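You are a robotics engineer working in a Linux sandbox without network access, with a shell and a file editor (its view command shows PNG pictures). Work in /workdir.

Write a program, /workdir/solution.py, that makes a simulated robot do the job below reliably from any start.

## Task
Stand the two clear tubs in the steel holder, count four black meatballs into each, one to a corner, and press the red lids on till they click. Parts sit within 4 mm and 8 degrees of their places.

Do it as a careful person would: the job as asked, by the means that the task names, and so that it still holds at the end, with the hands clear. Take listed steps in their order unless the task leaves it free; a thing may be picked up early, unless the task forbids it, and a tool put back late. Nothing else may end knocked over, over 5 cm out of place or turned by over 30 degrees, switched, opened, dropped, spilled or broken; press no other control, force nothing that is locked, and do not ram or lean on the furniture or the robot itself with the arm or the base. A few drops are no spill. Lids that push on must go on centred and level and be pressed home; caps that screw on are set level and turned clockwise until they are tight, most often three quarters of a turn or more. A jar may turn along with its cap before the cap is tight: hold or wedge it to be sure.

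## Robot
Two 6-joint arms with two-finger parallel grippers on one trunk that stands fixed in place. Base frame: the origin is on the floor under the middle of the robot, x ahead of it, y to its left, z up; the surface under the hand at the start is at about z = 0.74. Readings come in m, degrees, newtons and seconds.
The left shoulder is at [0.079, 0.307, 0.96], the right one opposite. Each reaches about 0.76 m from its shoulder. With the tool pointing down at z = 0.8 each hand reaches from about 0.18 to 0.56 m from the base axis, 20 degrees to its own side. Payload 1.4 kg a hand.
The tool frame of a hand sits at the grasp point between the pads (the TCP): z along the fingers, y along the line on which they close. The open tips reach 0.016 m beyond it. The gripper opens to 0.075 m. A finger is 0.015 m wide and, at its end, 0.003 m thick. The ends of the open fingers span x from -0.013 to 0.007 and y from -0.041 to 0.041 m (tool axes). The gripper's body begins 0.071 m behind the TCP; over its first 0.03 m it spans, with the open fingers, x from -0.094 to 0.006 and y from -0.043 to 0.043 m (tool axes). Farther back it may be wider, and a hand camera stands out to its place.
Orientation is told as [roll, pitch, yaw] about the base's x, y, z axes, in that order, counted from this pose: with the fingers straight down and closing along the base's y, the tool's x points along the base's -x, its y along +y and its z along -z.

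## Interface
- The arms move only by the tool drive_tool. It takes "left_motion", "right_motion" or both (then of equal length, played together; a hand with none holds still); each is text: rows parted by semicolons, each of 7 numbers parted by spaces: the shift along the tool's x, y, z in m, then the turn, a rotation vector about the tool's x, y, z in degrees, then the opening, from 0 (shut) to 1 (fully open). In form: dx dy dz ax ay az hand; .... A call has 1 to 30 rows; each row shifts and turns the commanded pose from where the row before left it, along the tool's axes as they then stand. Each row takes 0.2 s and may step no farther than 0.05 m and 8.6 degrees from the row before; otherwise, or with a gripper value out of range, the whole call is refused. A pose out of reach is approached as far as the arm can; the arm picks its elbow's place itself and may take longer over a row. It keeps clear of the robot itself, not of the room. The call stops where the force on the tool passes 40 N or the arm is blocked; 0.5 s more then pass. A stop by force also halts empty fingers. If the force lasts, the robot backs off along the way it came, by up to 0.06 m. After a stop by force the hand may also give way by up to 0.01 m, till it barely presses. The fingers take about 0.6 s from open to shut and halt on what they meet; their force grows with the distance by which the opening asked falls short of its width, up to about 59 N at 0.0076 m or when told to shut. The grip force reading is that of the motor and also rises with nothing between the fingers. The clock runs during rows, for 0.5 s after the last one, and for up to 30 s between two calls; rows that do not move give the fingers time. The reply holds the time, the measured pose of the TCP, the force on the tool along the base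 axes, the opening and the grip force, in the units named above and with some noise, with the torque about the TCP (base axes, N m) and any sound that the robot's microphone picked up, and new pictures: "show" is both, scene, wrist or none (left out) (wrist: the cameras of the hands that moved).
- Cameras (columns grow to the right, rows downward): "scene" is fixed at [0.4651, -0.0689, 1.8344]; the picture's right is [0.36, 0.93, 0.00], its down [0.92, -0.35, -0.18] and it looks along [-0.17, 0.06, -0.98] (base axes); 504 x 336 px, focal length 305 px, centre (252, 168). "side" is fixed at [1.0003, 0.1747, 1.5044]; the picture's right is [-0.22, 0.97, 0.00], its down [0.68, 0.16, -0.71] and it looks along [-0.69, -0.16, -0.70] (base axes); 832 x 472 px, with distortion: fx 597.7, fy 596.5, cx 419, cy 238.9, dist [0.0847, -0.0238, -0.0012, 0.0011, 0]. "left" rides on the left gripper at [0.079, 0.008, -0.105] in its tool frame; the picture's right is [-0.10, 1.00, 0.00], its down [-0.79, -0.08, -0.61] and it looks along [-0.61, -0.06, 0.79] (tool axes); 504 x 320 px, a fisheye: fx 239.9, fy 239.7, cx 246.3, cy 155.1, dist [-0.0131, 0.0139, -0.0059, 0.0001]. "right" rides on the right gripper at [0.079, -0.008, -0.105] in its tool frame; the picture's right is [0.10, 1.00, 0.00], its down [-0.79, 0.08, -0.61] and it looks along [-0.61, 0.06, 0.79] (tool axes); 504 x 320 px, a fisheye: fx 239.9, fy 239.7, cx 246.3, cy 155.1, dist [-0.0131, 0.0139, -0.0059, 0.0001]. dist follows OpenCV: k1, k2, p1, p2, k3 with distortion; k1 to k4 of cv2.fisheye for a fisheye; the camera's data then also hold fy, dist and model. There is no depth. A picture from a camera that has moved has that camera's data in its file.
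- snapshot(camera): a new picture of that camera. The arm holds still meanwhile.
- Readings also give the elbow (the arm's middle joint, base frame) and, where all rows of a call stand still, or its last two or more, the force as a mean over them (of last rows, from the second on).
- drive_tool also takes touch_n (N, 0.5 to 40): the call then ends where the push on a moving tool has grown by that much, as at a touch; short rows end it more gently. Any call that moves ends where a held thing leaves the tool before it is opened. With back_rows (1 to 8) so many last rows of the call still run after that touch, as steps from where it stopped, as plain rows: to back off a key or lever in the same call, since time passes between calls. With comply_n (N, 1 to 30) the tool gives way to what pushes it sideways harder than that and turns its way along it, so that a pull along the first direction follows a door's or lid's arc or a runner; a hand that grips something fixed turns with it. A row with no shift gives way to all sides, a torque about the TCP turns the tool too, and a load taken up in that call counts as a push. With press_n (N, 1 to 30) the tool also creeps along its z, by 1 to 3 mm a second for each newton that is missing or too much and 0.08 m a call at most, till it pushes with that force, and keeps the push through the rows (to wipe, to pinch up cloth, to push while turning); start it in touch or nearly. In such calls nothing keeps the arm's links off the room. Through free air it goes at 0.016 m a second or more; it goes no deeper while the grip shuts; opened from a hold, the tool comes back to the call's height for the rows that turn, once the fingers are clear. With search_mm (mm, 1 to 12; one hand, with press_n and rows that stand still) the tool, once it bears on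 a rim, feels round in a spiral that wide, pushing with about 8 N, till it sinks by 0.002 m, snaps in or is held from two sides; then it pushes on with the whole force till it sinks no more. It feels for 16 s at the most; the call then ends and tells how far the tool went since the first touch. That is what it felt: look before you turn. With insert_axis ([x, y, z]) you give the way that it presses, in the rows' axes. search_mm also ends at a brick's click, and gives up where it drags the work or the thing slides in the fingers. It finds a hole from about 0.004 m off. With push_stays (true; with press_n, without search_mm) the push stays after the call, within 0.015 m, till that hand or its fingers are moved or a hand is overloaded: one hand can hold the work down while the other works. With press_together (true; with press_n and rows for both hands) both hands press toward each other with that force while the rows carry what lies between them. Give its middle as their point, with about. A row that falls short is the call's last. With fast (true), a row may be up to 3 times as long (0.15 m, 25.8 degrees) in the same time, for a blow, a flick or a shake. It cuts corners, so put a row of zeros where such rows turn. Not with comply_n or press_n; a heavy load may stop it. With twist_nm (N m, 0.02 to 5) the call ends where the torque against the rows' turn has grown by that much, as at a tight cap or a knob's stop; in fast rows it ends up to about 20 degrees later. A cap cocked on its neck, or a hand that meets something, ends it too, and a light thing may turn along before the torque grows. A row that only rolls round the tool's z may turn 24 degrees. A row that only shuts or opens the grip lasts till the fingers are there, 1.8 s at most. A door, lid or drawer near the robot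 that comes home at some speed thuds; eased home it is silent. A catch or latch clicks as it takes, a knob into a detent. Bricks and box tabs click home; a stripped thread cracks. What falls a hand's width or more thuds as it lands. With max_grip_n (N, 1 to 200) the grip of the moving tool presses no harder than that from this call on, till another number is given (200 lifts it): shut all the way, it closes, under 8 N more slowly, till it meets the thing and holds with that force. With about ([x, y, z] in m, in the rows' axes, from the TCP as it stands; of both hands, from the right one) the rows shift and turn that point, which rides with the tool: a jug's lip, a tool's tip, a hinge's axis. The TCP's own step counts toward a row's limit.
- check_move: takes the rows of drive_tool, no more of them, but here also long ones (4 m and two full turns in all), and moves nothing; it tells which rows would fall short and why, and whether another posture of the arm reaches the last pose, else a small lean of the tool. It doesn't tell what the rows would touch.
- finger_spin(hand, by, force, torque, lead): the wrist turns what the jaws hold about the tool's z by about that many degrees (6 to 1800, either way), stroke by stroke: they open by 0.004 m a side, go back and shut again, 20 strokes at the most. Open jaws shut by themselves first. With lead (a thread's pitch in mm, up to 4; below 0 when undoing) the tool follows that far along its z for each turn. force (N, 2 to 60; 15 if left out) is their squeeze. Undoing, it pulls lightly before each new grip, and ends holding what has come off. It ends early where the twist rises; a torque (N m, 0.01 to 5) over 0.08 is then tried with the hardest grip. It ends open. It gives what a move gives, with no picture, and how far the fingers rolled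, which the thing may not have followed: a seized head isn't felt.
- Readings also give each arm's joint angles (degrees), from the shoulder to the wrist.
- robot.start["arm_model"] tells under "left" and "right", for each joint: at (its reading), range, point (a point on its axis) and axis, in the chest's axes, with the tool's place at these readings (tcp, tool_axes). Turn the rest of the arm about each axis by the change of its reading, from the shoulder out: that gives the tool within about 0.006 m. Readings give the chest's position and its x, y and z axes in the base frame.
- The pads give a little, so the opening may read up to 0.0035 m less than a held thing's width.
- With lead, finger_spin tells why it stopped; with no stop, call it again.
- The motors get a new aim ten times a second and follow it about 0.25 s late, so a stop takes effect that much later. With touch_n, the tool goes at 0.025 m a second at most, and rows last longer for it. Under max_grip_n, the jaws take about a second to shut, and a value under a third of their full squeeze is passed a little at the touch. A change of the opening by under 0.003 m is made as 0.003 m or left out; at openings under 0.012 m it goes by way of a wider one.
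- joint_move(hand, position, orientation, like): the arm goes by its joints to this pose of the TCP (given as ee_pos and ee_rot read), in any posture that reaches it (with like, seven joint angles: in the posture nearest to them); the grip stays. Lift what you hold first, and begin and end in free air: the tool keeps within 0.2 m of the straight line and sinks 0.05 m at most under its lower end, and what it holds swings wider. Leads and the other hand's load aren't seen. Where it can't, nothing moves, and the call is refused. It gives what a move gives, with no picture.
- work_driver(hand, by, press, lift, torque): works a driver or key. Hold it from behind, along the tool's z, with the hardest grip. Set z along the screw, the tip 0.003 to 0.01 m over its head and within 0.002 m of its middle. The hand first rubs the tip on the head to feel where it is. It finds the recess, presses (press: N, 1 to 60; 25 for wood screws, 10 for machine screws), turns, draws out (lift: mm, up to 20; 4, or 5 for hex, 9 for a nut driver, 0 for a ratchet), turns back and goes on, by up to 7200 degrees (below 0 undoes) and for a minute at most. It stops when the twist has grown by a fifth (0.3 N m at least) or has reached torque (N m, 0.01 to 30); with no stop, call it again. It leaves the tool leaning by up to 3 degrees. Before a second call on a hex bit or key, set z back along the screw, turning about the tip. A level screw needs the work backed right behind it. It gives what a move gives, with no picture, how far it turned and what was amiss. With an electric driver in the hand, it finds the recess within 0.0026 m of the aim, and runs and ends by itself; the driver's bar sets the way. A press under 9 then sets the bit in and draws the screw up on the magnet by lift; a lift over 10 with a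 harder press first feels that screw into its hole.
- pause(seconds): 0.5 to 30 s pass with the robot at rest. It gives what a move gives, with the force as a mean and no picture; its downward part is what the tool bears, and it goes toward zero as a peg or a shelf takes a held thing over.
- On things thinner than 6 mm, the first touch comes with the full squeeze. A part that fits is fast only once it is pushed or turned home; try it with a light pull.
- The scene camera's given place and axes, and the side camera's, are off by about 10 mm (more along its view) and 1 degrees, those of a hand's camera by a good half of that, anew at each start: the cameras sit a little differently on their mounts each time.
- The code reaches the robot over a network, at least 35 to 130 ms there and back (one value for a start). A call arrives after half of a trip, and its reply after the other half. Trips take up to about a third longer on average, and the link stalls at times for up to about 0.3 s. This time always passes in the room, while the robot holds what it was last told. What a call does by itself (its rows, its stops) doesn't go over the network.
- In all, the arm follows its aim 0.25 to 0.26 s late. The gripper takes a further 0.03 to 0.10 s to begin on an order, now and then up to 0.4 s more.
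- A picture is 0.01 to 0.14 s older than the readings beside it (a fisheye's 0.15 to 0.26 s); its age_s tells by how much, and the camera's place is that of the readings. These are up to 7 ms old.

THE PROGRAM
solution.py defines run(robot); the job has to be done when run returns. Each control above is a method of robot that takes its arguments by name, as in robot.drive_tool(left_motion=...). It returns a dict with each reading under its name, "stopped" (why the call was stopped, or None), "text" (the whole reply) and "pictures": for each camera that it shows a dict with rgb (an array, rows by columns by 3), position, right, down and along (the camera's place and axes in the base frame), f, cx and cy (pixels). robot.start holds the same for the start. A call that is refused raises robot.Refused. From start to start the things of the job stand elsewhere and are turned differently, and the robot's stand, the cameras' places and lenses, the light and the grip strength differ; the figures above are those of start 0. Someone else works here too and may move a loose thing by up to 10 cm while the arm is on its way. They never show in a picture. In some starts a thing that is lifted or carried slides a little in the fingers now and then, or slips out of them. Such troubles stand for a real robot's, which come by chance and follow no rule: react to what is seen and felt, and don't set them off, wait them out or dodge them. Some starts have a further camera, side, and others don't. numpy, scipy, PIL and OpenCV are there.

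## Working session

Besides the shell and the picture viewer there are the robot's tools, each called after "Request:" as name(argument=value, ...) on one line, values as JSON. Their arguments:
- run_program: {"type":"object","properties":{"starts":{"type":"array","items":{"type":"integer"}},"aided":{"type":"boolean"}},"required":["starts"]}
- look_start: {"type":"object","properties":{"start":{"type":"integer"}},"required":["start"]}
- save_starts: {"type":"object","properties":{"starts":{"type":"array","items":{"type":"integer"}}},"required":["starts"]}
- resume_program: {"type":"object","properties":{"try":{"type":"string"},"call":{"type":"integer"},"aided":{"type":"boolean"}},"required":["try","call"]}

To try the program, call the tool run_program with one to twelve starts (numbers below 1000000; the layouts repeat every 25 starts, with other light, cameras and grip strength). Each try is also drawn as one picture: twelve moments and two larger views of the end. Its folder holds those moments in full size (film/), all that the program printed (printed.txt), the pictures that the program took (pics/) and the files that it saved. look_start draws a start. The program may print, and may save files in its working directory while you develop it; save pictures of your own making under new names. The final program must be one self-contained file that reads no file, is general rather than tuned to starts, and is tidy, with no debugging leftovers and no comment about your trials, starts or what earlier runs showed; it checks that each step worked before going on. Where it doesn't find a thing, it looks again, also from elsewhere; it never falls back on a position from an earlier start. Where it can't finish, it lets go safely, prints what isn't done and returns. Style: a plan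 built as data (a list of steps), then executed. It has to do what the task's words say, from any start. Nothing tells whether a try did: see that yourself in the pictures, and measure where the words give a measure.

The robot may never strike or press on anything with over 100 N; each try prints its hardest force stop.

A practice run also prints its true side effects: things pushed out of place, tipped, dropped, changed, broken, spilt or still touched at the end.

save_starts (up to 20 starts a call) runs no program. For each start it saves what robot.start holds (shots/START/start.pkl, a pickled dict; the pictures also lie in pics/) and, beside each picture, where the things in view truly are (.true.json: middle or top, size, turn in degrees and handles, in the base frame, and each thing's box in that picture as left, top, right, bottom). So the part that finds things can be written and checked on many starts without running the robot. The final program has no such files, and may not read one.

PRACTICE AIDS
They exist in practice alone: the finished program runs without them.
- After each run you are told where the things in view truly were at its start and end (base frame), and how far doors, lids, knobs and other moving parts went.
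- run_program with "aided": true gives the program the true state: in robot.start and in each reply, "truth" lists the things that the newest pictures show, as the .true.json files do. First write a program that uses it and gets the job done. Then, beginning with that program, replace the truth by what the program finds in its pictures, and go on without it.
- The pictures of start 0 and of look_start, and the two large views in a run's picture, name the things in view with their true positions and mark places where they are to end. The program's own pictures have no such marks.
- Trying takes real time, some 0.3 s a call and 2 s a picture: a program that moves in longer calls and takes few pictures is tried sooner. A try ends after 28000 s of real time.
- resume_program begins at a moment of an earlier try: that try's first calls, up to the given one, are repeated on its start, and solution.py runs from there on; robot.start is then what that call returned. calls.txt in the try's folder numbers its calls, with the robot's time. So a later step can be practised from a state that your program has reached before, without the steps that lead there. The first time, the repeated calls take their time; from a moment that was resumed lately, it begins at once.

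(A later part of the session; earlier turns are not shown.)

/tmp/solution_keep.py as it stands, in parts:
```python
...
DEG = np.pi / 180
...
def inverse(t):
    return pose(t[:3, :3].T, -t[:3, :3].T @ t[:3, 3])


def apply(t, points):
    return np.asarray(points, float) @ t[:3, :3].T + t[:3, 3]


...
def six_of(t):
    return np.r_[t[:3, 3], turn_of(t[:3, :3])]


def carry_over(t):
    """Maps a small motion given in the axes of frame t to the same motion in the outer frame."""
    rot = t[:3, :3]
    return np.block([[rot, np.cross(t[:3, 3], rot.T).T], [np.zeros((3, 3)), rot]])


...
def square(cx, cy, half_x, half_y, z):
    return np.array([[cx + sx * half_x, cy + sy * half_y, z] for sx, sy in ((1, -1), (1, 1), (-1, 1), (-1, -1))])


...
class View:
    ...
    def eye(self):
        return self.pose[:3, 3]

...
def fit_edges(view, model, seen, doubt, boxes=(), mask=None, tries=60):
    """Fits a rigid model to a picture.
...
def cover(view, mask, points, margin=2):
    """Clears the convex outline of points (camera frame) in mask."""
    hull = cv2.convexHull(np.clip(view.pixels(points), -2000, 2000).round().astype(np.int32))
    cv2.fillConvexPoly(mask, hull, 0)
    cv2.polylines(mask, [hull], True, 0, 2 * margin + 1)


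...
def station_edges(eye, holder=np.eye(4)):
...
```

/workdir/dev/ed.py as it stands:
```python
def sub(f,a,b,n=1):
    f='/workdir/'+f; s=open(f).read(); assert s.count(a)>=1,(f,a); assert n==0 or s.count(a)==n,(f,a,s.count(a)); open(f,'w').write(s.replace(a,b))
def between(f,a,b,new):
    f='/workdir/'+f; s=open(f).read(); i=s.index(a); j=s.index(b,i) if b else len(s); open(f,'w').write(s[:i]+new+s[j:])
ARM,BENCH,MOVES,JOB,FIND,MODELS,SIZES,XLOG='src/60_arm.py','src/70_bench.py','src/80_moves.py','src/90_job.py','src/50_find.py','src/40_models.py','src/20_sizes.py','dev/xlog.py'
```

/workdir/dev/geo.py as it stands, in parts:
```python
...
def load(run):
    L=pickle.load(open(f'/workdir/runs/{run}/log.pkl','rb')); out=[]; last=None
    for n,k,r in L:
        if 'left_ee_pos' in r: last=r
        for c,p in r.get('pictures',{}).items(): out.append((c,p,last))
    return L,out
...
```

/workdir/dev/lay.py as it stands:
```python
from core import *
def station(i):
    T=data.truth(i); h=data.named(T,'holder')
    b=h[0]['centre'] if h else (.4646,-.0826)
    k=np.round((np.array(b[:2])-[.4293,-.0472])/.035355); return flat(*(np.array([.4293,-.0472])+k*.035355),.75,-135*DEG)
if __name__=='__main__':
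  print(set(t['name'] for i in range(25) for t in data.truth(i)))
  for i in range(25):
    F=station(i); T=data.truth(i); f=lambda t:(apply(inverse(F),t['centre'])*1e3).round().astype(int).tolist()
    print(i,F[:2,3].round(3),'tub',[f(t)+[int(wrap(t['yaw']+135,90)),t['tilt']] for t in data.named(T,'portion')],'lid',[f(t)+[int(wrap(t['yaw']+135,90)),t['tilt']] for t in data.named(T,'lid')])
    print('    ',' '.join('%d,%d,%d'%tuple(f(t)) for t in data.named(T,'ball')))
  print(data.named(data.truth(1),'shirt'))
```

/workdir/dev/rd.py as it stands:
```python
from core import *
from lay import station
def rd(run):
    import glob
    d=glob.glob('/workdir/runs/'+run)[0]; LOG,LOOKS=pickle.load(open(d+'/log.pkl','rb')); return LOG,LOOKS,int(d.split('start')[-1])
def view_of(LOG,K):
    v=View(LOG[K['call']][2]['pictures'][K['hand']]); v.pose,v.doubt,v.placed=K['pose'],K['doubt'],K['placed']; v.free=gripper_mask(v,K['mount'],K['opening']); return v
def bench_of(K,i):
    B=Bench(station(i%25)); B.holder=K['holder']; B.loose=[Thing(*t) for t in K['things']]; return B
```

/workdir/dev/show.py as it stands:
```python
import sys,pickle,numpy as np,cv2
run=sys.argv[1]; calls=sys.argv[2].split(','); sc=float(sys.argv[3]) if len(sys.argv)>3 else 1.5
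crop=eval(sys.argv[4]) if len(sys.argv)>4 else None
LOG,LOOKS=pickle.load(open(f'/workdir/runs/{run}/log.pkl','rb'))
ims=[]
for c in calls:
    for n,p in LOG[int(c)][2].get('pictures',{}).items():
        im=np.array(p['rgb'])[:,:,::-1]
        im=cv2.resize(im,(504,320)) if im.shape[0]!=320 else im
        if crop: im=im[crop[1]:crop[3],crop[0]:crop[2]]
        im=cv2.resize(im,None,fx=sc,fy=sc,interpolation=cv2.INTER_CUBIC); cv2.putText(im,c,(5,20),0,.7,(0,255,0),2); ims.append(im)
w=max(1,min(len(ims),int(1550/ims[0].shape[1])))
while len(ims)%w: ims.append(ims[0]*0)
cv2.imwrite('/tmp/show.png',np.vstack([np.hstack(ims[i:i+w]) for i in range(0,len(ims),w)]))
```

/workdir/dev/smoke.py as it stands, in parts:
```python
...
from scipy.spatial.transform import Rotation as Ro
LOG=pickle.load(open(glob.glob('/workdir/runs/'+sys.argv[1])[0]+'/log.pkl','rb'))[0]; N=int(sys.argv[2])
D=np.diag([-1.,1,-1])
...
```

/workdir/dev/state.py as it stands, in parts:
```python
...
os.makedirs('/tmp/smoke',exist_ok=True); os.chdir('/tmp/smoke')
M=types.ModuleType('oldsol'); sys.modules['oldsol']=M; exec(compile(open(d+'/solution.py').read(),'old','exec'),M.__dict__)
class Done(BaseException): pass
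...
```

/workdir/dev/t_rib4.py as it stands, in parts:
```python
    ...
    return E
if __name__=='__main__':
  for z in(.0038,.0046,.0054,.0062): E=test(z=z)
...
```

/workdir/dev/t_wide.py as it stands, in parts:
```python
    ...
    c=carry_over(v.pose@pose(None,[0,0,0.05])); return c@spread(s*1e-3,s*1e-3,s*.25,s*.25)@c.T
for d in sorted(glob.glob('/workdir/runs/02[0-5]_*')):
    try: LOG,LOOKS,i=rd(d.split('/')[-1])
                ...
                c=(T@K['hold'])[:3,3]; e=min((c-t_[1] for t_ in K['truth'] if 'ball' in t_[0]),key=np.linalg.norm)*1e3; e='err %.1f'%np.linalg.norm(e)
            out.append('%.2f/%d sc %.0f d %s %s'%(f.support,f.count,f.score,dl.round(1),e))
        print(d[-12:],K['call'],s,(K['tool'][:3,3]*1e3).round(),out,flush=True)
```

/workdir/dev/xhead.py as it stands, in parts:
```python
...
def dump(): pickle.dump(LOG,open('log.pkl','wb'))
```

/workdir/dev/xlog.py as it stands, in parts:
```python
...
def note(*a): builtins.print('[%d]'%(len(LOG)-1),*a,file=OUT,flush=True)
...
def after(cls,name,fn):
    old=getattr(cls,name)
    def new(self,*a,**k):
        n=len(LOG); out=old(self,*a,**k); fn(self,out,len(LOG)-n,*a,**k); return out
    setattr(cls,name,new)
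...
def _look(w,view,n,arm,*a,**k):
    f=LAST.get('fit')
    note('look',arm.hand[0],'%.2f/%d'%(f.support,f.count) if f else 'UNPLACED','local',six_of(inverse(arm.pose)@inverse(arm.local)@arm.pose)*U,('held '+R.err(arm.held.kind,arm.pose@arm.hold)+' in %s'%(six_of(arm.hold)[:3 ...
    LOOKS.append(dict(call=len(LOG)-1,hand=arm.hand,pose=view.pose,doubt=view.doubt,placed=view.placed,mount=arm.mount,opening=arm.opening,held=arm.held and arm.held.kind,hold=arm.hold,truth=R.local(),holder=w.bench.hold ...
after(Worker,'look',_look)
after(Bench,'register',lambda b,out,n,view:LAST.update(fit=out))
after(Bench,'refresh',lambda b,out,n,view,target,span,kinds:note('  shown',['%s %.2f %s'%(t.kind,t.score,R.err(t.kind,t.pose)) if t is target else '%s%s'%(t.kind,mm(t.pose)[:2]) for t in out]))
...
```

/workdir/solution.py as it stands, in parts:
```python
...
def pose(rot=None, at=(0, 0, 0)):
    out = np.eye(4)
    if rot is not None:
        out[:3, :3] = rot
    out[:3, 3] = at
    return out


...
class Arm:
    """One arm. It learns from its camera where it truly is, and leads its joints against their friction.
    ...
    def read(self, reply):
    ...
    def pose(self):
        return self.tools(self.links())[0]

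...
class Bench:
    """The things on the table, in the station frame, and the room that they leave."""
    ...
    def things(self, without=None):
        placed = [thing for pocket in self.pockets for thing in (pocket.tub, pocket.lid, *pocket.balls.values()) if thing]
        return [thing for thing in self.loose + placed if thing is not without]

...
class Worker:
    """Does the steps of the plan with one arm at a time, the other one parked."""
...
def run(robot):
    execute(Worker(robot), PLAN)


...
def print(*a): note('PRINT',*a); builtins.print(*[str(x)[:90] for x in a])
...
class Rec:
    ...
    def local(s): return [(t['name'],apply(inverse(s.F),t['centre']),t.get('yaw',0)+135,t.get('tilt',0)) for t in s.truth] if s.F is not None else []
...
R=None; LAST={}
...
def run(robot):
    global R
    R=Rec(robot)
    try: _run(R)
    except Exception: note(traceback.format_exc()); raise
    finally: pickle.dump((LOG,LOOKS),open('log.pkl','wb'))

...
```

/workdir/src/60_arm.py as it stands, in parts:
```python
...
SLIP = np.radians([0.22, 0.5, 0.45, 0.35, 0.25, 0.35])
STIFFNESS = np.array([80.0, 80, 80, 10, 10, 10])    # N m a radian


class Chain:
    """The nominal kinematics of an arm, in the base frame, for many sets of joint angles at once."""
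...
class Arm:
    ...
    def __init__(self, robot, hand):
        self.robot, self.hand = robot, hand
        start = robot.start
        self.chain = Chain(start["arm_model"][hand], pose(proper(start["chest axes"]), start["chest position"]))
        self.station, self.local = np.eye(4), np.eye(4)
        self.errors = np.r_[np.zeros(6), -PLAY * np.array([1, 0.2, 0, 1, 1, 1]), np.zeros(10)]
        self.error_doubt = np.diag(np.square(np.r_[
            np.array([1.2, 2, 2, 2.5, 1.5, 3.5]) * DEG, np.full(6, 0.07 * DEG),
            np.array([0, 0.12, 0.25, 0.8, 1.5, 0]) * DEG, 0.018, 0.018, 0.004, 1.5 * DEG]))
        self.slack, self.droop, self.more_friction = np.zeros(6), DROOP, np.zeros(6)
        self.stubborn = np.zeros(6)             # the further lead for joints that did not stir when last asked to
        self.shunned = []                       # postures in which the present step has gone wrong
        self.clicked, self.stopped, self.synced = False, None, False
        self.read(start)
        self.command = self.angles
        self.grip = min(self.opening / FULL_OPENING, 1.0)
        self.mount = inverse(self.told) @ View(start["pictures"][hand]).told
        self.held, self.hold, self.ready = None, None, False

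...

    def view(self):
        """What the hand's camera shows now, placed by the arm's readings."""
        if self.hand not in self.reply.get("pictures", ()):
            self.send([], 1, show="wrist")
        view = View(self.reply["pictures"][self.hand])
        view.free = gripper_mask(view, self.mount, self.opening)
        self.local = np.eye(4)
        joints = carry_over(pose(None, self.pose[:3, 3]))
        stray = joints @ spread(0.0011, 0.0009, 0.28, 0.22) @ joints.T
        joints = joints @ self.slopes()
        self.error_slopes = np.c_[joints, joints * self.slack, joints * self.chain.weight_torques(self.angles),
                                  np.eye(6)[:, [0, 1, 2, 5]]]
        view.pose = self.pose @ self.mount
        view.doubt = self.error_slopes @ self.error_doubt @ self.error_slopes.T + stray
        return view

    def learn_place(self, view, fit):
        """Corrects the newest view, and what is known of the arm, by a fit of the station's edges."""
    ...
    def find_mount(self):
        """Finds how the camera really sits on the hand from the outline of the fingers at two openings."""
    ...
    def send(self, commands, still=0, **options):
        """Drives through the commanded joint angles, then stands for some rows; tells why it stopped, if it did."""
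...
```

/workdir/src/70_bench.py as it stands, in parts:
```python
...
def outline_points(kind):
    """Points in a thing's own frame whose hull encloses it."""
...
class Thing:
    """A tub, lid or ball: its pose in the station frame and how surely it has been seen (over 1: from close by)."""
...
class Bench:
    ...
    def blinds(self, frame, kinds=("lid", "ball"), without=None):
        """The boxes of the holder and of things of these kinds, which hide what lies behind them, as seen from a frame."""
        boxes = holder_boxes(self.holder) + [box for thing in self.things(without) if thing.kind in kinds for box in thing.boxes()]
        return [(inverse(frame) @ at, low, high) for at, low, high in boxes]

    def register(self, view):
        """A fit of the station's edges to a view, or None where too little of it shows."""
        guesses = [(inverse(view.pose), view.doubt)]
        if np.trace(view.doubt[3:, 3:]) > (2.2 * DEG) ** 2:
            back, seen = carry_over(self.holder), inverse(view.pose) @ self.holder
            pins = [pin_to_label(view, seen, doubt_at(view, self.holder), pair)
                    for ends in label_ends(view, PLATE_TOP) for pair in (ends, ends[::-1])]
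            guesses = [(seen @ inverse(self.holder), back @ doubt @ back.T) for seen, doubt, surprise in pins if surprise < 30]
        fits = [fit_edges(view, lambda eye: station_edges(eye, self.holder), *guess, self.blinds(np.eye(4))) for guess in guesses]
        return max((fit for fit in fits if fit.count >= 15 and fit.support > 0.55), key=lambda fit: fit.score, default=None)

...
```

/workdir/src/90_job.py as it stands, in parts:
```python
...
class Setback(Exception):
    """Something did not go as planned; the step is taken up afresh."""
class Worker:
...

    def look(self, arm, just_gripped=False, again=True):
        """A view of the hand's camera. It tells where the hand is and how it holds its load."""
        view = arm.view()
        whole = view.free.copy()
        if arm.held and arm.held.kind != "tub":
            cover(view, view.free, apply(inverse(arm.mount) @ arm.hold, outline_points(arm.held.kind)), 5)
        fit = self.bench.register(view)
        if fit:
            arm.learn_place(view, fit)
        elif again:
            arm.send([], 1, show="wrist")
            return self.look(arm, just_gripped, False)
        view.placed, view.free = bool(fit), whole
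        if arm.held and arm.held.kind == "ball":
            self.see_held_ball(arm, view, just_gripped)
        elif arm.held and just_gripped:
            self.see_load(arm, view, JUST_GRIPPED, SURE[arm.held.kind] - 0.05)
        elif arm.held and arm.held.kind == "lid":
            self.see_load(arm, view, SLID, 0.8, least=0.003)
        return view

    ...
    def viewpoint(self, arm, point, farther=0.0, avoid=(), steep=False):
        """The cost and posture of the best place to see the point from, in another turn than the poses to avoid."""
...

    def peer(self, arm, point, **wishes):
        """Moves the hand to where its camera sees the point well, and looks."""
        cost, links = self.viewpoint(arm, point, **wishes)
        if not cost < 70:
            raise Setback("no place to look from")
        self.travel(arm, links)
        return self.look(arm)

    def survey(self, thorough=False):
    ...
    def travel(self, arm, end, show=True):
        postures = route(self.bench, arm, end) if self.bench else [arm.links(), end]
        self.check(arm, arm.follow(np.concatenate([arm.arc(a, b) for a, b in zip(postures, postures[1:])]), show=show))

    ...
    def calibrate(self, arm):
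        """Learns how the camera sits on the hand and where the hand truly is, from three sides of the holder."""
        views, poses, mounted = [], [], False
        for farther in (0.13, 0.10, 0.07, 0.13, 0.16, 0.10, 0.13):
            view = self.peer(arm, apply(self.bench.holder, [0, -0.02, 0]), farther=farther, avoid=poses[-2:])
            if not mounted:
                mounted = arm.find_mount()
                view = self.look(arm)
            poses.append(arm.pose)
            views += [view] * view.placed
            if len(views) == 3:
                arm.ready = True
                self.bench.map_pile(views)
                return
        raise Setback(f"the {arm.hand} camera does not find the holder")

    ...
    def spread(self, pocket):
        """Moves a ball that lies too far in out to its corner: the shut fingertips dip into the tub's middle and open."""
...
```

```bash
cd /workdir; awk -F'[][]' '$2<=120' runs/025_start615/notes.txt | grep -E "look|=====|shown|inspect|mount|grasp" | cut -c1-200
```

```text
[0] ===== find the things cpu 1
[8] ===== stand tub 1 in the holder cpu 17
[8] grasp left tub [-70, -147, 0] cost 11.4 open 75 lean 19 yaw -144
[9] look l 0.82/147 local [ 0.2 -0.2 -0.1 -0.  -0.  -0. ] 
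[11] mount True
[11] look l 0.82/149 local [ 1.9  0.9  2.7  0.1 -0.  -0.3] 
[12] look l 0.84/157 local [-0.3 -1.2  1.  -0.5 -0.1 -0.1] 
[13] look l 0.80/160 local [-1.6 -1.4  0.  -0.5  0.   0. ] 
[13] grasp left tub [-70, -147, 0] cost 4.9 open 75 lean 10 yaw 126
[14] look l 0.83/76 local [ 0.8 -1.  -0.7 -0.   0.2  0.3] 
[14]   shown ['tub 1.57 err [ 0.9 -0.  -2.4] yaw -0.4 tilt 0.0/0', 'ball[41, -84]']
[14] grasp left tub [-69, -146, -2] cost 4.9 open 75 lean 9 yaw 124
[15] look l 0.77/58 local [ 0.6 -0.6 -0.7 -0.1  0.1  0.2] 
[15]   shown ['tub 1.59 err [ 1.2 -0.3 -1.4] yaw 0.3 tilt 1.2/0']
[18] look l 0.77/60 local [ 0.8 -0.   0.2 -0.3  0.1  0.2] held err [ 0.7 -0.1 -1. ] yaw 0.2 tilt 1.4/0 in [-5.6 -0.7 31.8]
[20] look l 0.75/202 local [ 0.1 -1.  -0.2 -0.4 -0.  -0.2] held err [-0.9 -1.   1.4] yaw -0.3 tilt 6.1/8 in [-5.6 -0.7 31.8]
[21] look l 0.76/205 local [-0.2 -0.1 -0.3 -0.2 -0.1  0.1] held err [-0.8 -1.1  1.3] yaw -0.1 tilt 6.9/8 in [-5.6 -0.7 31.8]
[25] look l 0.73/176 local [-1.5  1.1  0.2 -0.1 -0.4  0.2] held err [-1.2 -0.6  1.2] yaw 0.0 tilt 0.6/2 in [-5.6 -0.7 31.8]
[29] look l 0.80/166 local [ 0.9 -1.8  0.1 -0.2  0.4 -0.3] 
[30] look l 0.80/175 local [-0.4 -1.   1.2 -0.1 -0.1 -0.2] 
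[30] inspect False err [-1.7  0.3 -0.6] yaw 0.0 tilt 0.0/0 [] []
[30] ===== stand tub 2 in the holder cpu 30
[30] grasp left tub [78, -154, 0] cost 5.9 open 75 lean 0 yaw 96
[31] look l 0.83/108 local [-0.   0.9  0.6  0.   0.  -0. ] 
[31]   shown ['tub 1.58 err [ 0.9 -1.7  0.2] yaw -0.8 tilt 0.0/0', 'ball[43, -85]', 'lid[164, -82]']
[31] grasp left tub [77, -154, 0] cost 5.2 open 75 lean 0 yaw 94
[32] look l 0.83/106 local [-0.4  0.9  0.1 -0.1  0.1  0. ] 
[32]   shown ['tub 1.55 err [ 0.9 -1.8 -0.3] yaw -0.8 tilt 1.0/0']
[34] look l 0.81/117 local [-1.2  0.5 -0.  -0.   0.2  0. ] held err [ 0.8 -1.7 -0.5] yaw -0.5 tilt 0.7/0 in [-2.1 -0.6 31.9]
[36] look l 0.77/182 local [-1.1 -0.3 -0.7 -0.3  0.1 -0.2] held err [-0.8 -0.7  0.9] yaw -0.2 tilt 6.5/7 in [-2.1 -0.6 31.9]
[37] look l 0.74/184 local [-0.1 -0.4 -0.3 -0.4  0.3  0.2] held err [-0.4  0.6  0.9] yaw 0.4 tilt 6.4/7 in [-2.1 -0.6 31.9]
[42] look l 0.72/176 local [-0.8  0.1 -0.3 -0.1 -0.  -0.2] held err [-0.7 -0.4  0.7] yaw -0.4 tilt 1.4/2 in [-2.1 -0.6 31.9]
[46] look l 0.76/133 local [ 0.  -0.3  0.1 -0.5  0.2 -0.2] 
[47] look l 0.83/162 local [-0.4  0.   0.2 -0.1  0.2 -0.2] 
[47] inspect False err [-0.5  0.1 -0.6] yaw 0.0 tilt 0.0/0 [] []
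[47] ===== put ball 1 into tub 1 cpu 38
[47] grasp left ball [43, -85, 13] cost 1.9 open 43 lean 19 yaw 135
[49] look l 0.80/186 local [ 0.3 -0.2  0.7 -0.1 -0.1 -0.1] 
[49]   shown ['ball 2.04 err [ 0.1 -0.2 -0. ]', 'lid[164, -82]']
[49] grasp left ball [42, -85, 13] cost 1.6 open 43 lean 19 yaw 135
[50] look l 0.81/183 local [-0.4  0.3  0.2 -0.1 -0.3 -0.1] 
[50]   shown ['ball 2.01 err [ 0.1 -0.7 -0. ]']
[52] look l 0.77/170 local [-1.6 -0.2  0.2  0.1 -0.1 -0.1] held err [-0.4 -1.4  0. ] in [ 0.9  0.2 11.7]
[54] look l 0.81/170 local [-0.4 -0.4  0.7  0.5  0.3 -0.1] held err [-1.  -1.   1.1] in [ 0.9  0.2 11.7]
[55] look l 0.81/183 local [-0.7 -0.2  0.3  0.3  0.3 -0.1] held err [-1.5 -0.9  1.3] in [ 0.9  0.2 11.7]
[59] look l 0.80/172 local [-0.5 -0.4 -0.1 -0.4  0.1 -0. ] 
[59] inspect True err [-1.3  0.3 -0.6] yaw 0.0 tilt 0.0/0 [[-16.4, 16.4]] [[-15, 16, 15]]
[59] ===== put ball 2 into tub 1 cpu 47
[59] grasp left ball [-121, 25, 13] cost 5.4 open 37 lean 27 yaw 165
[60] look l 0.76/174 local [-0.   0.   0.   0.1  0.3 -0.4] 
[60]   shown ['ball 2.10 err [-1.3  0.  -0. ]', 'ball[-35, 101]']
[60] grasp left ball [-124, 25, 13] cost 3.3 open 43 lean 27 yaw 165
[62] look l 0.75/149 local [-0.5 -0.  -0.8  0.2  0.3 -0.4] 
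[62]   shown ['ball 1.93 err [-1.1  0.2 -0. ]']
[65] look l 0.73/122 local [-0.6 -0.7 -0.5  0.2  0.3 -0.6] held err [-0.9 -0.   0. ] in [ 0.3 -0.4 11.9]
[67] look l 0.78/164 local [-0.3 -0.6  0.4 -0.2  0.  -0.3] held err [-1.8 -0.7 -0.2] in [ 0.3 -0.4 11.9]
[68] look l 0.80/163 local [-0.7 -1.2  0.2 -0.  -0.1 -0.2] held err [-1.3 -1.3 -0.7] in [ 0.3 -0.4 11.9]
[73] look l 0.78/185 local [ 0.3 -1.2  0.  -0.2  0.1 -0.1] 
[73] inspect True err [-1.3  0.5 -0.6] yaw 0.0 tilt 0.0/0 [[-16.1, 16.3], [16.5, -15.2]] [[18, -15, 15], [-15, 16, 15]]
[73] ===== put ball 3 into tub 1 cpu 55
[73] grasp right ball [186, 162, 13] cost 8.0 open 43 lean 27 yaw -135
[76] look r 0.82/125 local [ 1.   0.2 -0.2 -0.  -0.3 -0. ] 
[78] mount True
[78] look r 0.70/124 local [-0.3  0.7 -1.2 -0.1 -1.   0.1] 
[79] look r 0.80/147 local [ 1.5  1.2 -2.   0.  -0.2 -0.1] 
[80] look r 0.81/133 local [-2.4  1.1 -1.6  0.4  0.1  0.1] 
[80] grasp right ball [186, 162, 13] cost 3.1 open 43 lean 19 yaw -30
[82] look r 0.57/84 local [-0.  -0.2  0.8 -0.2 -0.  -0.4] 
[82]   shown ['ball 2.09 err [ 1.3 -1.3 -0. ]', 'ball[67, 108]', 'lid[163, 48]']
[82] grasp right ball [185, 160, 13] cost 2.8 open 43 lean 19 yaw -30
[83] look r 0.57/68 local [-0.1  0.1  1.1 -0.1 -0.  -0.2] 
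[83]   shown ['ball 2.12 err [ 0.6 -2.4 -0. ]']
[89] look r 0.65/56 local [ 0.3  0.6  1.3 -0.1 -0.4 -0.2] held err [-0.5 -3.1  0. ] in [ 0.1  1.3 17.4]
[91] look r 0.57/122 local [-0.6 -2.6  1.7 -0.2  0.1  0.3] held err [ -0.5  -1.6 -11.7] in [ 0.1  1.3 17.4]
[93] look r 0.55/130 local [0.9 0.4 1.4 0.1 0.1 0.5] held err [ -3.5  -1.2 -10. ] in [ 0.1  1.3 17.4]
[93] look r 0.55/130 local [0.9 0.4 1.4 0.1 0.1 0.5] held err [ -3.5  -1.2 -10. ] in [ 0.1  1.3 17.4]
[97] look r 0.56/133 local [-0.1 -0.4  1.1  0.   0.1  0.3] held err [ -1.3  -1.  -10.4] in [ 0.1  1.3 17.4]
[100] look r 0.73/128 local [ 3.6 -1.5 -0.7 -0.3  0.5  0.4] held err [-10.   -1.3  -9.3] in [ 0.1  1.3 17.4]
[105] look r 0.66/129 local [ 1.8 -0.7 -0.3 -0.4  1.2  0.4] held err [-6.9 -1.5 -8.5] in [ 0.1  1.3 17.4]
[109] look r 0.67/190 local [-0.5 -2.4  0.1  0.2 -0.3 -0.4] 
[109] inspect True err [ 2.   1.2 -0.6] yaw 0.0 tilt 0.0/0 [[-12.6, 16.5], [19.1, -14.0], [-10.4, -13.3]] [[15, -15, 15], [-18, 15, 15], [-14, -13, 15]]
[109] ===== put ball 4 into tub 1 cpu 72
[109] grasp right ball [16, 108, 14] cost 0.9 open 43 lean 10 yaw 149
[111] look r 0.71/100 local [-1.8 -0.5 -1.8 -0.4  0.2 -0.1] 
[111]   shown ['ball[-66, 217]', 'ball[-34, 101]', 'ball[69, 107]', 'ball 1.57 err [ -6.7 -10.2  -0. ]']
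[111] grasp right ball [9, 98, 14] cost 3.1 open 43 lean 19 yaw 180
[112] look r 0.68/121 local [-3.5 -3.1  0.9  0.5  0.2  0.1] 
[112]   shown ['ball[-34, 103]', 'ball[69, 109]', 'ball 2.13 err [ 2.4 -0.5 -0. ]']
[112] grasp right ball [18, 107, 14] cost 1.4 open 43 lean 19 yaw 180
[113] look r 0.58/131 local [ 1.  -1.4 -0.6  0.1 -0.2 -0.1] 
[113]   shown ['ball 2.13 err [ 4.9  2.8 -0. ]']
[115] look r 0.55/128 local [-2.5 -0.7  1.9  0.1  0.1  0.1] held err [ 5.6  0.3 -1. ] in [-2.1  0.1 12.5]
[117] look r 0.79/150 local [-0.2 -6.3  0.2 -0.   0.3  0.3] held err [ 0.3  1.  -1.7] in [-2.1  0.1 12.5]
[118] look r 0.78/157 local [-0.2 -5.7 -1.7 -0.3  0.2  0.3] held err [-0.4  1.  -1.5] in [-2.1  0.1 12.5]
[120] look r 0.79/152 local [ 0.2 -4.9 -1.9 -0.2  0.2  0.2] held err [-0.3  1.4 -1.9] in [-2.1  0.1 12.5]
```

```bash
cd /workdir/dev; python show.py '025_start615' 82,83,89,91,93,97 1
```

```text
(no output)
```

View /tmp/show.png

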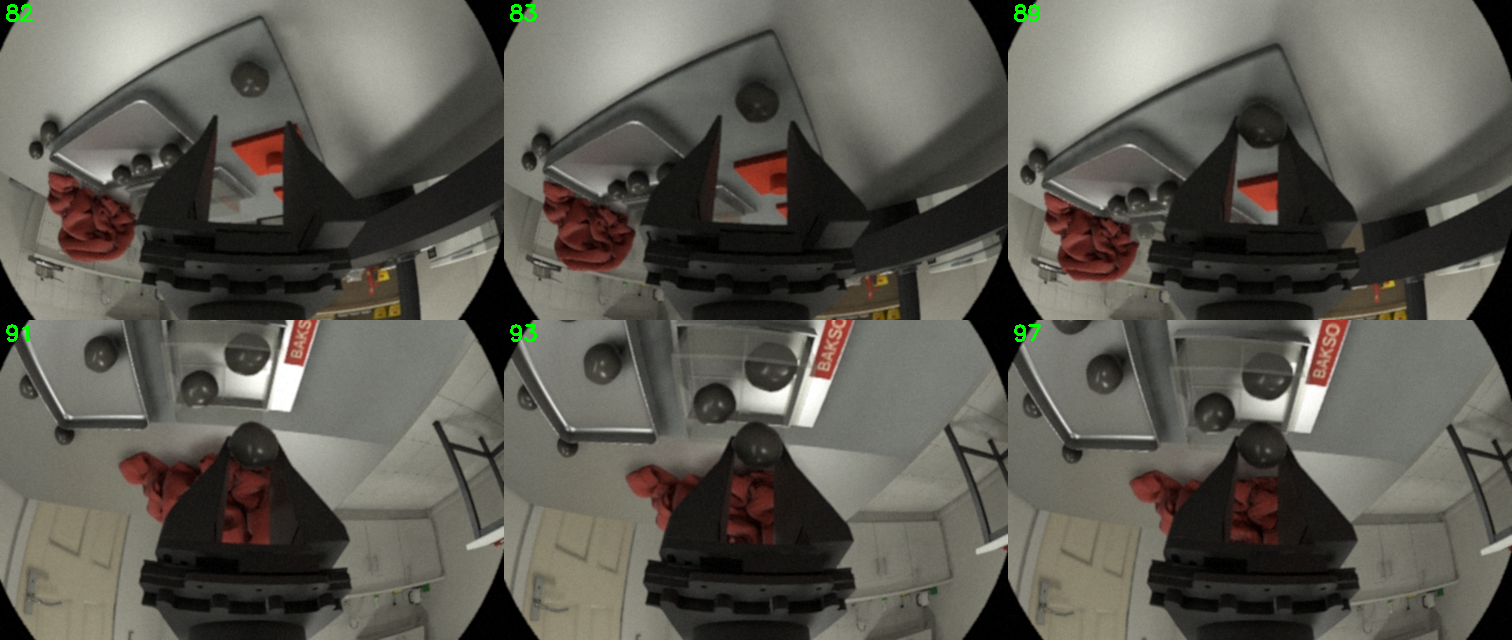

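```bash
cd /workdir/dev; grep -c "mount False" ../runs/0{1,2}*/notes.txt | grep -v ":0"; cat > capture.py <<'E'
# replays a run and stores what each station look started from -> /tmp/cap/<run>.pkl
import sys,pickle,glob,os,types,numpy as np,copy
d=glob.glob('/workdir/runs/'+sys.argv[1])[0]; name=d.split('/')[-1]
LOG=pickle.load(open(d+'/log.pkl','rb'))[0]
os.makedirs('/tmp/cap/w'+name,exist_ok=True); os.chdir('/tmp/cap/w'+name)
M=types.ModuleType('oldsol'); sys.modules['oldsol']=M; exec(compile(open(d+'/solution.py').read().replace("finally: pickle.dump((LOG,LOOKS),open('log.pkl','wb'))",""),'old','exec'),M.__dict__)
M.print=lambda *a:None
class Robot:
    class Refused(Exception): pass
    start=LOG[0][2]; n=0
    def __getattr__(s,name):
        def f(**k):
            s.n+=1; assert LOG[s.n][0]==name,(s.n,name)
            return LOG[s.n][2]
        return f
r=Robot(); C=[]; W=[]
oi=M.Worker.__init__
def init(w,robot): oi(w,robot); W.append(w)
M.Worker.__init__=init
ov=M.Arm.view
def view(a):
    v=ov(a); W.append(a); return v
M.Arm.view=view
og=M.Bench.register
def reg(b,v):
    a=W[-1]; f=og(b,v)
    C.append(dict(call=r.n,hand=a.hand,angles=a.angles.copy(),slack=a.slack.copy(),mount=a.mount.copy(),opening=a.opening,held=a.held and a.held.kind,hold=None if a.hold is None else a.hold.copy(),
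        station=a.station,holder=b.holder,things=[(t.kind,t.pose.copy(),t.score) for t in b.things()],truth=M.R.local(),old=f and (f.support,f.count,f.score,f.pose)))
    return f
M.Bench.register=reg
try: M.run(r)
except Exception as e: print(name,'broke',r.n,repr(e)[:100])
pickle.dump(C,open('/tmp/cap/%s.pkl'%name,'wb')); print(name,len(C),r.n,len(LOG))
E
export OMP_NUM_THREADS=1; time (ls ../runs | grep -E "^025" | xargs -P2 -n1 python capture.py)
```

```text
025_start613 128 380 381
025_start611 116 451 452
025_start615 112 372 373
025_start633 90 252 253
Still running in the background as job /tmp/bash_jobs.1000/419b7dbda7fa (pid 9549).
```

```bash
cd /workdir/dev; cat > t_filter.py <<'E'
from rd import *
import glob,os
def replay(name,variant,verbose=False):
    LOG,LOOKS,i=rd(name); C=pickle.load(open('/tmp/cap/%s.pkl'%name,'rb'))
    class R: start=LOG[0][2]
    arms={h:Arm(R,h) for h in('left','right')}; final={K['hand']:K['mount'] for K in C}; P0=arms['left'].error_doubt.copy(); out=[]; last=None
    for K in C:
        a=arms[K['hand']]; a.station=K['station']
        if variant.get('skip') and not np.allclose(K['mount'],final[K['hand']]): continue
        a.read(LOG[K['call']][2]); a.slack=K['slack']; a.mount=K['mount']
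        a.error_doubt=a.error_doubt+variant.get('q',0)*P0
        B=Bench(K['station']) if last is None else last; last=B; B.holder=K['holder']; B.loose=[Thing(*t) for t in K['things']]
        v=a.view()
        if K['held'] and K['held']!='tub': cover(v,v.free,apply(inverse(a.mount)@K['hold'],outline_points(K['held'])),5)
        f=B.register(v); wide=False
        if variant.get('wide') and (not f or f.support<variant['wide']):
            keep=a.error_doubt.copy(); d0=v.doubt; a.error_doubt=keep+variant.get('wq',0)*P0; 
            c=carry_over(pose(None,a.pose[:3,3])); s=variant.get('ws',3)
            v.doubt=d0+a.error_slopes@(a.error_doubt-keep)@a.error_slopes.T+c@spread(s*1e-3,s*1e-3,s*.25,s*.25)@c.T
            g=fit_edges(v,lambda eye:station_edges(eye,B.holder),inverse(v.pose),v.doubt,B.blinds(np.eye(4)),tries=150)
            if g.count>=15 and g.support>.62 and g.score>(f.score if f else 30)+10: f,wide=g,True
            else: a.error_doubt,v.doubt=keep,d0
        if f: a.learn_place(v,f)
        loc=six_of(inverse(a.pose)@inverse(a.local)@a.pose)*U
        e=np.nan
        if K['held']=='ball': pass
        out.append((K['call'],f.support if f else 0,f.score if f else 0,np.linalg.norm(loc[:3]),wide,f.count if f else 0))
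        if verbose: print(K['call'],K['hand'][0],'%.2f/%d sc %.0f'%(f.support,f.count,f.score) if f else 'UNPLACED','old %.2f sc %.0f'%(K['old'][0],K['old'][2]) if K['old'] else '-',loc.round(1),'WIDE'*wide)
    return np.array(out)
V={'old':{},'skip':dict(skip=1),'wide':dict(skip=1,wide=.68),'widelearn':dict(skip=1,wide=.68,wq=.01,ws=2),'q':dict(skip=1,wide=.68,q=.0002),'wideonly':dict(wide=.68,wq=.01,ws=2)}
if __name__=='__main__':
    name=sys.argv[1]
    for k in sys.argv[2].split(','):
        o=replay(name,V[k],len(sys.argv)>3)
        print(name,'%-10s'%k,'n %d unplaced %d low %d sup %.3f score %.1f local %.2f p95 %.1f wide %d'%(len(o),(o[:,1]==0).sum(),(o[:,1]<.66).sum(),o[:,1].mean(),o[:,2].mean(),o[:,3].mean(),np.percentile(o[:,3],95),o[:,4].sum()),flush=True)
E
export OMP_NUM_THREADS=1; time python t_filter.py 025_start615 old,skip,wide,widelearn,q,wideonly
```

```text
025_start615 old        n 112 unplaced 6 low 21 sup 0.709 score 162.6 local 2.17 p95 4.7 wide 0
025_start615 skip       n 110 unplaced 0 low 7 sup 0.766 score 177.8 local 1.28 p95 2.4 wide 0
025_start615 wide       n 110 unplaced 0 low 7 sup 0.766 score 177.8 local 1.28 p95 2.4 wide 0
025_start615 widelearn  n 110 unplaced 0 low 7 sup 0.766 score 177.8 local 1.28 p95 2.4 wide 0
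025_start615 q          n 110 unplaced 0 low 7 sup 0.766 score 178.7 local 1.01 p95 1.8 wide 0
025_start615 wideonly   n 112 unplaced 0 low 6 sup 0.766 score 177.4 local 1.49 p95 2.9 wide 1
real	1m44.898s
user	1m42.918s
sys	0m0.549s
```

```bash
cd /workdir/dev; export OMP_NUM_THREADS=1; ls /tmp/cap/*.pkl; time (for r in 025_start611 025_start613 025_start633 025_start623; do echo $r; done | xargs -P2 -I{} python t_filter.py {} old,skip,widelearn,q)
```

```text
/tmp/cap/025_start611.pkl
/tmp/cap/025_start613.pkl
/tmp/cap/025_start615.pkl
/tmp/cap/025_start633.pkl
025_start613 old        n 128 unplaced 0 low 2 sup 0.775 score 177.5 local 1.38 p95 2.7 wide 0
025_start611 old        n 116 unplaced 0 low 4 sup 0.796 score 192.2 local 1.32 p95 2.8 wide 0
025_start613 skip       n 126 unplaced 0 low 1 sup 0.774 score 177.1 local 1.36 p95 2.7 wide 0
025_start611 skip       n 114 unplaced 0 low 4 sup 0.795 score 192.0 local 1.25 p95 2.5 wide 0
025_start613 widelearn  n 126 unplaced 0 low 1 sup 0.774 score 177.1 local 1.36 p95 2.7 wide 0
025_start611 widelearn  n 114 unplaced 0 low 4 sup 0.795 score 192.0 local 1.25 p95 2.5 wide 0
025_start613 q          n 126 unplaced 0 low 2 sup 0.774 score 177.4 local 1.10 p95 2.0 wide 0
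025_start611 q          n 114 unplaced 0 low 5 sup 0.796 score 192.4 local 1.04 p95 2.0 wide 0
025_start633 old        n 90 unplaced 0 low 1 sup 0.806 score 171.2 local 1.43 p95 2.8 wide 0
025_start623 old        n 115 unplaced 0 low 2 sup 0.793 score 182.8 local 1.65 p95 2.9 wide 0
025_start633 skip       n 89 unplaced 0 low 1 sup 0.805 score 170.5 local 1.38 p95 2.6 wide 0
025_start623 skip       n 113 unplaced 2 low 4 sup 0.779 score 179.2 local 1.54 p95 2.8 wide 0
025_start633 widelearn  n 89 unplaced 0 low 1 sup 0.805 score 170.5 local 1.38 p95 2.6 wide 0
025_start633 q          n 89 unplaced 0 low 1 sup 0.806 score 171.1 local 1.07 p95 1.9 wide 0
025_start623 widelearn  n 113 unplaced 0 low 2 sup 0.793 score 182.6 local 1.56 p95 2.8 wide 1
025_start623 q          n 113 unplaced 0 low 2 sup 0.794 score 183.3 local 1.13 p95 2.2 wide 1
real	3m10.758s
user	4m39.437s
sys	0m3.904s
```

```bash
cd /workdir/dev; export OMP_NUM_THREADS=1; sed -i "s/^V={/V={'A':dict(skip=1,wide=.68,q=.0001,wq=.03,ws=0),'B':dict(wide=.68,q=.0001,wq=.03,ws=0),/" t_filter.py; time (for r in 025_start615 025_start623 025_start611 025_start613 025_start633 ; do echo $r; done | xargs -P2 -I{} python t_filter.py {} A,B)
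```

```text
025_start615 A          n 110 unplaced 0 low 7 sup 0.766 score 178.3 local 1.08 p95 2.0 wide 0
025_start623 A          n 113 unplaced 0 low 2 sup 0.794 score 183.3 local 1.20 p95 2.3 wide 2
025_start615 B          n 112 unplaced 0 low 6 sup 0.766 score 178.0 local 1.24 p95 2.4 wide 1
025_start623 B          n 115 unplaced 0 low 2 sup 0.794 score 183.4 local 1.34 p95 2.7 wide 0
025_start611 A          n 114 unplaced 0 low 5 sup 0.796 score 192.3 local 1.11 p95 2.2 wide 0
025_start613 A          n 126 unplaced 0 low 2 sup 0.774 score 177.3 local 1.17 p95 2.2 wide 0
025_start611 B          n 116 unplaced 0 low 4 sup 0.796 score 192.6 local 1.15 p95 2.2 wide 0
025_start613 B          n 128 unplaced 0 low 2 sup 0.775 score 177.8 local 1.20 p95 2.2 wide 0
025_start633 A          n 89 unplaced 0 low 1 sup 0.806 score 170.9 local 1.14 p95 2.0 wide 1
025_start633 B          n 90 unplaced 0 low 1 sup 0.806 score 171.7 local 1.19 p95 2.3 wide 0
real	1m38.213s
user	2m50.785s
sys	0m2.064s
```

```bash
cd /workdir/dev; export OMP_NUM_THREADS=1; (python t_filter.py 025_start623 A v | grep -B4 -A3 WIDE > /tmp/a.txt &  python t_filter.py 025_start633 A v | grep -B4 -A3 WIDE > /tmp/b.txt; wait); cat /tmp/a.txt; echo; cat /tmp/b.txt; grep -n mount ../runs/025_start6{23,33}/notes.txt
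```

```text
261 r 0.80/161 sc 224 old 0.80 sc 224 [-0.6  0.4  0.1 -0.1 -0.  -0.2] 
262 r 0.76/157 sc 197 old 0.76 sc 196 [-1.2 -0.7 -0.5 -0.3  0.2 -0.1] 
265 r 0.76/152 sc 196 old 0.75 sc 195 [-0.7  0.1  0.  -0.3  0.1 -0.1] 
268 r 0.82/135 sc 212 old 0.83 sc 213 [-0.5  1.9 -0.3 -0.2  0.2 -0.1] 
353 l 0.78/132 sc 184 old 0.80 sc 177 [-0.2  1.  -0.3  0.3 -0.  -0. ] WIDE
354 l 0.79/140 sc 198 old 0.79 sc 196 [-0.3  0.  -0.9  0.2  0.3  0.2] 
355 l 0.75/154 sc 192 old 0.75 sc 189 [-0.2 -1.5 -0.7  0.   0.  -0.1] 
445 r 0.70/54 sc 42 old 0.71 sc 42 [ 0.1 -1.7 -1.1  0.2  0.   0.2] 
446 r 0.75/73 sc 74 old 0.70 sc 63 [-1.5 -1.1  1.1 -0.1 -0.3  0.2] 
454 r 0.73/53 sc 73 old 0.70 sc 62 [-1.8  0.4  0.8 -0.1 -0.1  0.1] 
456 r 0.70/108 sc 134 old 0.70 sc 132 [-0.  -0.1 -0.  -0.1  0.1 -0. ] WIDE
462 r 0.79/125 sc 153 old 0.79 sc 149 [-0.5  0.3  0.4  0.1 -0.1 -0. ] 
463 r 0.80/138 sc 175 old 0.80 sc 173 [-0.4  0.   0.1  0.1  0.1 -0.2] 
472 r 0.76/130 sc 157 old 0.76 sc 155 [-0.2  0.5  0.2  0.1  0.1  0. ] 

195 r 0.77/51 sc 74 old 0.77 sc 73 [-0.5 -0.8  0.3 -0.1 -0.1  0.1] 
197 r 0.85/84 sc 113 old 0.85 sc 116 [ 0.1 -0.2 -0.4 -0.3 -0.2 -0.1] 
203 r 0.80/92 sc 100 old 0.80 sc 99 [-1.4  0.3  0.3 -0.1 -0.1  0. ] 
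204 r 0.77/86 sc 88 old 0.78 sc 87 [ 0.1  0.6  0.2 -0.2  0.  -0. ] 
207 r 0.77/71 sc 67 old 0.75 sc 60 [ 0.1  0.2 -0.5 -0.2  0.1 -0. ] WIDE
209 r 0.78/136 sc 190 old 0.80 sc 200 [-0.7 -1.2  0.5  0.3 -0.1  0.2] 
210 r 0.73/142 sc 189 old 0.73 sc 189 [-0.1  0.   0.4  0.1 -0.   0.1] 
215 r 0.80/153 sc 242 old 0.80 sc 242 [ 0.1 -0.1  0.9 -0.1 -0.   0.1] 
../runs/025_start623/notes.txt:12:[11] mount True
../runs/025_start623/notes.txt:573:[353] mount True
../runs/025_start633/notes.txt:12:[11] mount True
```

```bash
cd /workdir/dev; cat > e3.py <<'E'
from ed import *
between(ARM,"        self.error_doubt = np.diag(np.square(np.r_[","        self.slack, self.droop","        self.error_doubt = FIRST_DOUBT\n")
sub(ARM,"# N m a radian\n",'''# N m a radian
FIRST_DOUBT = np.diag(np.square(np.r_[np.array([1.2, 2, 2, 2.5, 1.5, 3.5]) * DEG, np.full(6, 0.07 * DEG),
                                      np.array([0, 0.12, 0.25, 0.8, 1.5, 0]) * DEG, 0.018, 0.018, 0.004, 1.5 * DEG]))
''')
sub(ARM,'''    def view(self):
        """What the hand's camera shows now, placed by the arm's readings."""
''','''    def view(self, unsure=0.0):
        """What the hand's camera shows now, placed by the arm's readings; so much of the first doubt comes back."""
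        self.error_doubt = self.error_doubt + unsure * FIRST_DOUBT
''')
between(JOB,"    def look(self, arm, just_gripped=False, again=True):","        if arm.held and arm.held.kind == \"ball\":",'''    def register(self, arm, unsure, tries):
        """A view of the hand's camera and the fit of the station to what the load leaves of it."""
        view = arm.view(unsure)
        whole = view.free.copy()
        if arm.held and arm.held.kind != "tub":
            cover(view, view.free, apply(inverse(arm.mount) @ arm.hold, outline_points(arm.held.kind)), 5)
        fit, view.free = self.bench.register(view, tries), whole
        return view, fit

    def look(self, arm, just_gripped=False, again=True):
        """A view of the hand's camera. It tells where the hand is and how it holds its load."""
        view, fit = self.register(arm, 0.0001, 60)
        if not fit or fit.support < 0.68:
            doubt = arm.error_doubt
            wide_view, wide_fit = self.register(arm, 0.03, 150)
            if wide_fit and wide_fit.support > 0.62 and wide_fit.score > (fit.score if fit else 30) + 10:
                view, fit = wide_view, wide_fit
            else:
                arm.error_doubt = doubt
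        if fit:
            arm.learn_place(view, fit)
        elif again:
            arm.send([], 1, show="wrist")
            return self.look(arm, just_gripped, False)
        view.placed = bool(fit)
''')
sub(JOB,'''    def peer(self, arm, point, **wishes):
        """Moves the hand to where its camera sees the point well, and looks."""
        cost, links = self.viewpoint(arm, point, **wishes)
        if not cost < 70:
            raise Setback("no place to look from")
        self.travel(arm, links)
        return self.look(arm)
''','''    def face(self, arm, point, **wishes):
        """Moves the hand to where its camera sees the point well."""
        cost, links = self.viewpoint(arm, point, **wishes)
        if not cost < 70:
            raise Setback("no place to look from")
        self.travel(arm, links)

    def peer(self, arm, point, **wishes):
        self.face(arm, point, **wishes)
        return self.look(arm)
''')
sub(JOB,'''            view = self.peer(arm, apply(self.bench.holder, [0, -0.02, 0]), farther=farther, avoid=poses[-2:])
            if not mounted:
                mounted = arm.find_mount()
                view = self.look(arm)
            poses.append(arm.pose)
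''','''            self.face(arm, apply(self.bench.holder, [0, -0.02, 0]), farther=farther, avoid=poses[-2:])
            mounted = mounted or arm.find_mount()
            view = self.look(arm)
            poses.append(arm.pose)
''')
sub(BENCH,"def register(self, view):","def register(self, view, tries):")
sub(BENCH,"            guesses = [(seen @ inverse(self.holder)","            guesses += [(seen @ inverse(self.holder)")
sub(BENCH,"        fits = [fit_edges(view, lambda eye: station_edges(eye, self.holder), *guess, self.blinds(np.eye(4))) for guess in guesses]",
"        fits = [fit_edges(view, lambda eye: station_edges(eye, self.holder), *guess, self.blinds(np.eye(4)), tries=tries)\n                for guess in guesses]")
sub(XLOG,"after(Bench,'register',lambda b,out,n,view:LAST.update(fit=out))","after(Bench,'register',lambda b,out,n,view,tries:(LAST.update(fit=None) if tries==60 else note('  wide',out and '%.2f sc %.0f'%(out.support,out.score),'was',LAST.get('first')),LAST.update(first=out and '%.2f sc %.0f'%(out.support,out.score))))\nafter(Arm,'learn_place',lambda a,out,n,view,fit:LAST.update(fit=fit))")
E
python e3.py; cat > t_first.py <<'E'
# the first look of each arm, with and without the direct guess
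from rd import *
import glob,time
for d in sorted(glob.glob('/workdir/runs/02[0-5]_*'))[int(sys.argv[1])::2]:
    try: LOG,LOOKS,i=rd(d.split('/')[-1])
    except Exception as e: continue
    class R: start=LOG[0][2]
    for h in('left','right'):
        Ks=[K for K in LOOKS if K['hand']==h]
        if len(Ks)<2: continue
        K=Ks[1]; a=Arm(R,h); a.station=station(i%25); a.read(LOG[K['call']][2]); a.mount=K['mount']; B=bench_of(K,i); v=a.view(); t=time.time(); f=B.register(v,60)
        print(d[-12:],h,f and '%.2f/%d sc %.0f'%(f.support,f.count,f.score),f and (six_of(f.pose@K['pose'])*U).round(1),'%.1fs'%(time.time()-t),flush=True)
E
export OMP_NUM_THREADS=1; python t_first.py 0 > /tmp/a.txt & python t_first.py 1 > /tmp/b.txt; wait; sort /tmp/a.txt /tmp/b.txt
```

```text
021_start514 right 0.83/148 sc 246 [-0.4 -0.8 -1.1 -0.2  0.1 -0. ] 0.2s
021_start517 left 0.81/142 sc 224 [-1.5  0.2 -1.4 -0.   0.3  0.1] 0.2s
021_start517 right 0.85/136 sc 230 [ -1.4 -13.2 -11.1  -2.    0.1   0.1] 0.2s
021_start518 right 0.84/159 sc 261 [-0.1  1.1  0.8  0.3 -0.   0.1] 0.2s
021_start519 left 0.84/126 sc 214 [-1.4  1.1 -1.3  0.1  0.3 -0. ] 0.2s
021_start519 right 0.84/155 sc 252 [-0.5 -1.3 -0.  -0.2  0.1  0. ] 0.2s
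021_start522 right 0.84/151 sc 251 [ 0.2  2.4 -0.9  0.3 -0.1  0.2] 0.2s
022_start601 right 0.86/153 sc 264 [-0.6  0.4 -0.3  0.1  0.1  0.1] 0.2s
022_start603 right 0.87/115 sc 204 [ 0.6  1.   1.2  0.2 -0.1 -0. ] 0.1s
022_start608 right 0.84/164 sc 266 [ 0.6  0.4  0.4  0.1 -0.1  0. ] 0.2s
022_start613 left 0.80/130 sc 201 [ 0.2  1.  -0.3  0.1 -0.  -0. ] 0.2s
022_start613 right 0.85/135 sc 226 [ 0.1 -0.   0.1 -0.  -0.  -0. ] 0.2s
025_start611 left 0.84/139 sc 230 [ 0.1  1.9 -0.   0.3 -0.   0. ] 0.2s
025_start611 right 0.85/126 sc 209 [-0.  -0.1 -0.1 -0.  -0.   0.1] 0.2s
025_start613 left 0.80/130 sc 203 [ 0.3  0.9 -0.2  0.1 -0.  -0. ] 0.2s
025_start613 right 0.84/135 sc 222 [ 0.4 -0.1  0.3 -0.  -0.1 -0. ] 0.2s
025_start615 left 0.82/149 sc 252 [ 1.  -1.4  0.9 -0.2 -0.1 -0.2] 0.2s
025_start615 right 0.82/123 sc 195 [-4.   9.7 -8.7  1.1  0.2  0.2] 0.1s
025_start623 left 0.78/131 sc 180 [ 1.6 -0.1 -0.7 -0.  -0.2 -0.1] 0.1s
025_start623 right 0.84/154 sc 254 [ 0.4  0.  -1.1 -0.1 -0.1  0. ] 0.2s
025_start633 right 0.84/154 sc 253 [-0.5  1.4  0.2  0.3  0.   0.1] 0.2s
```

```bash
cd /workdir; dev/mk dev/xlog.py; OMP_NUM_THREADS=1 python dev/smoke.py '008*' 70; grep -E "wide|Trace|Error" /tmp/smoke/notes.txt | head
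```

```text
stand tub 1 in the holder: the tub caught on the holder
stand tub 2 in the holder: the tub caught on the holder
cut
```

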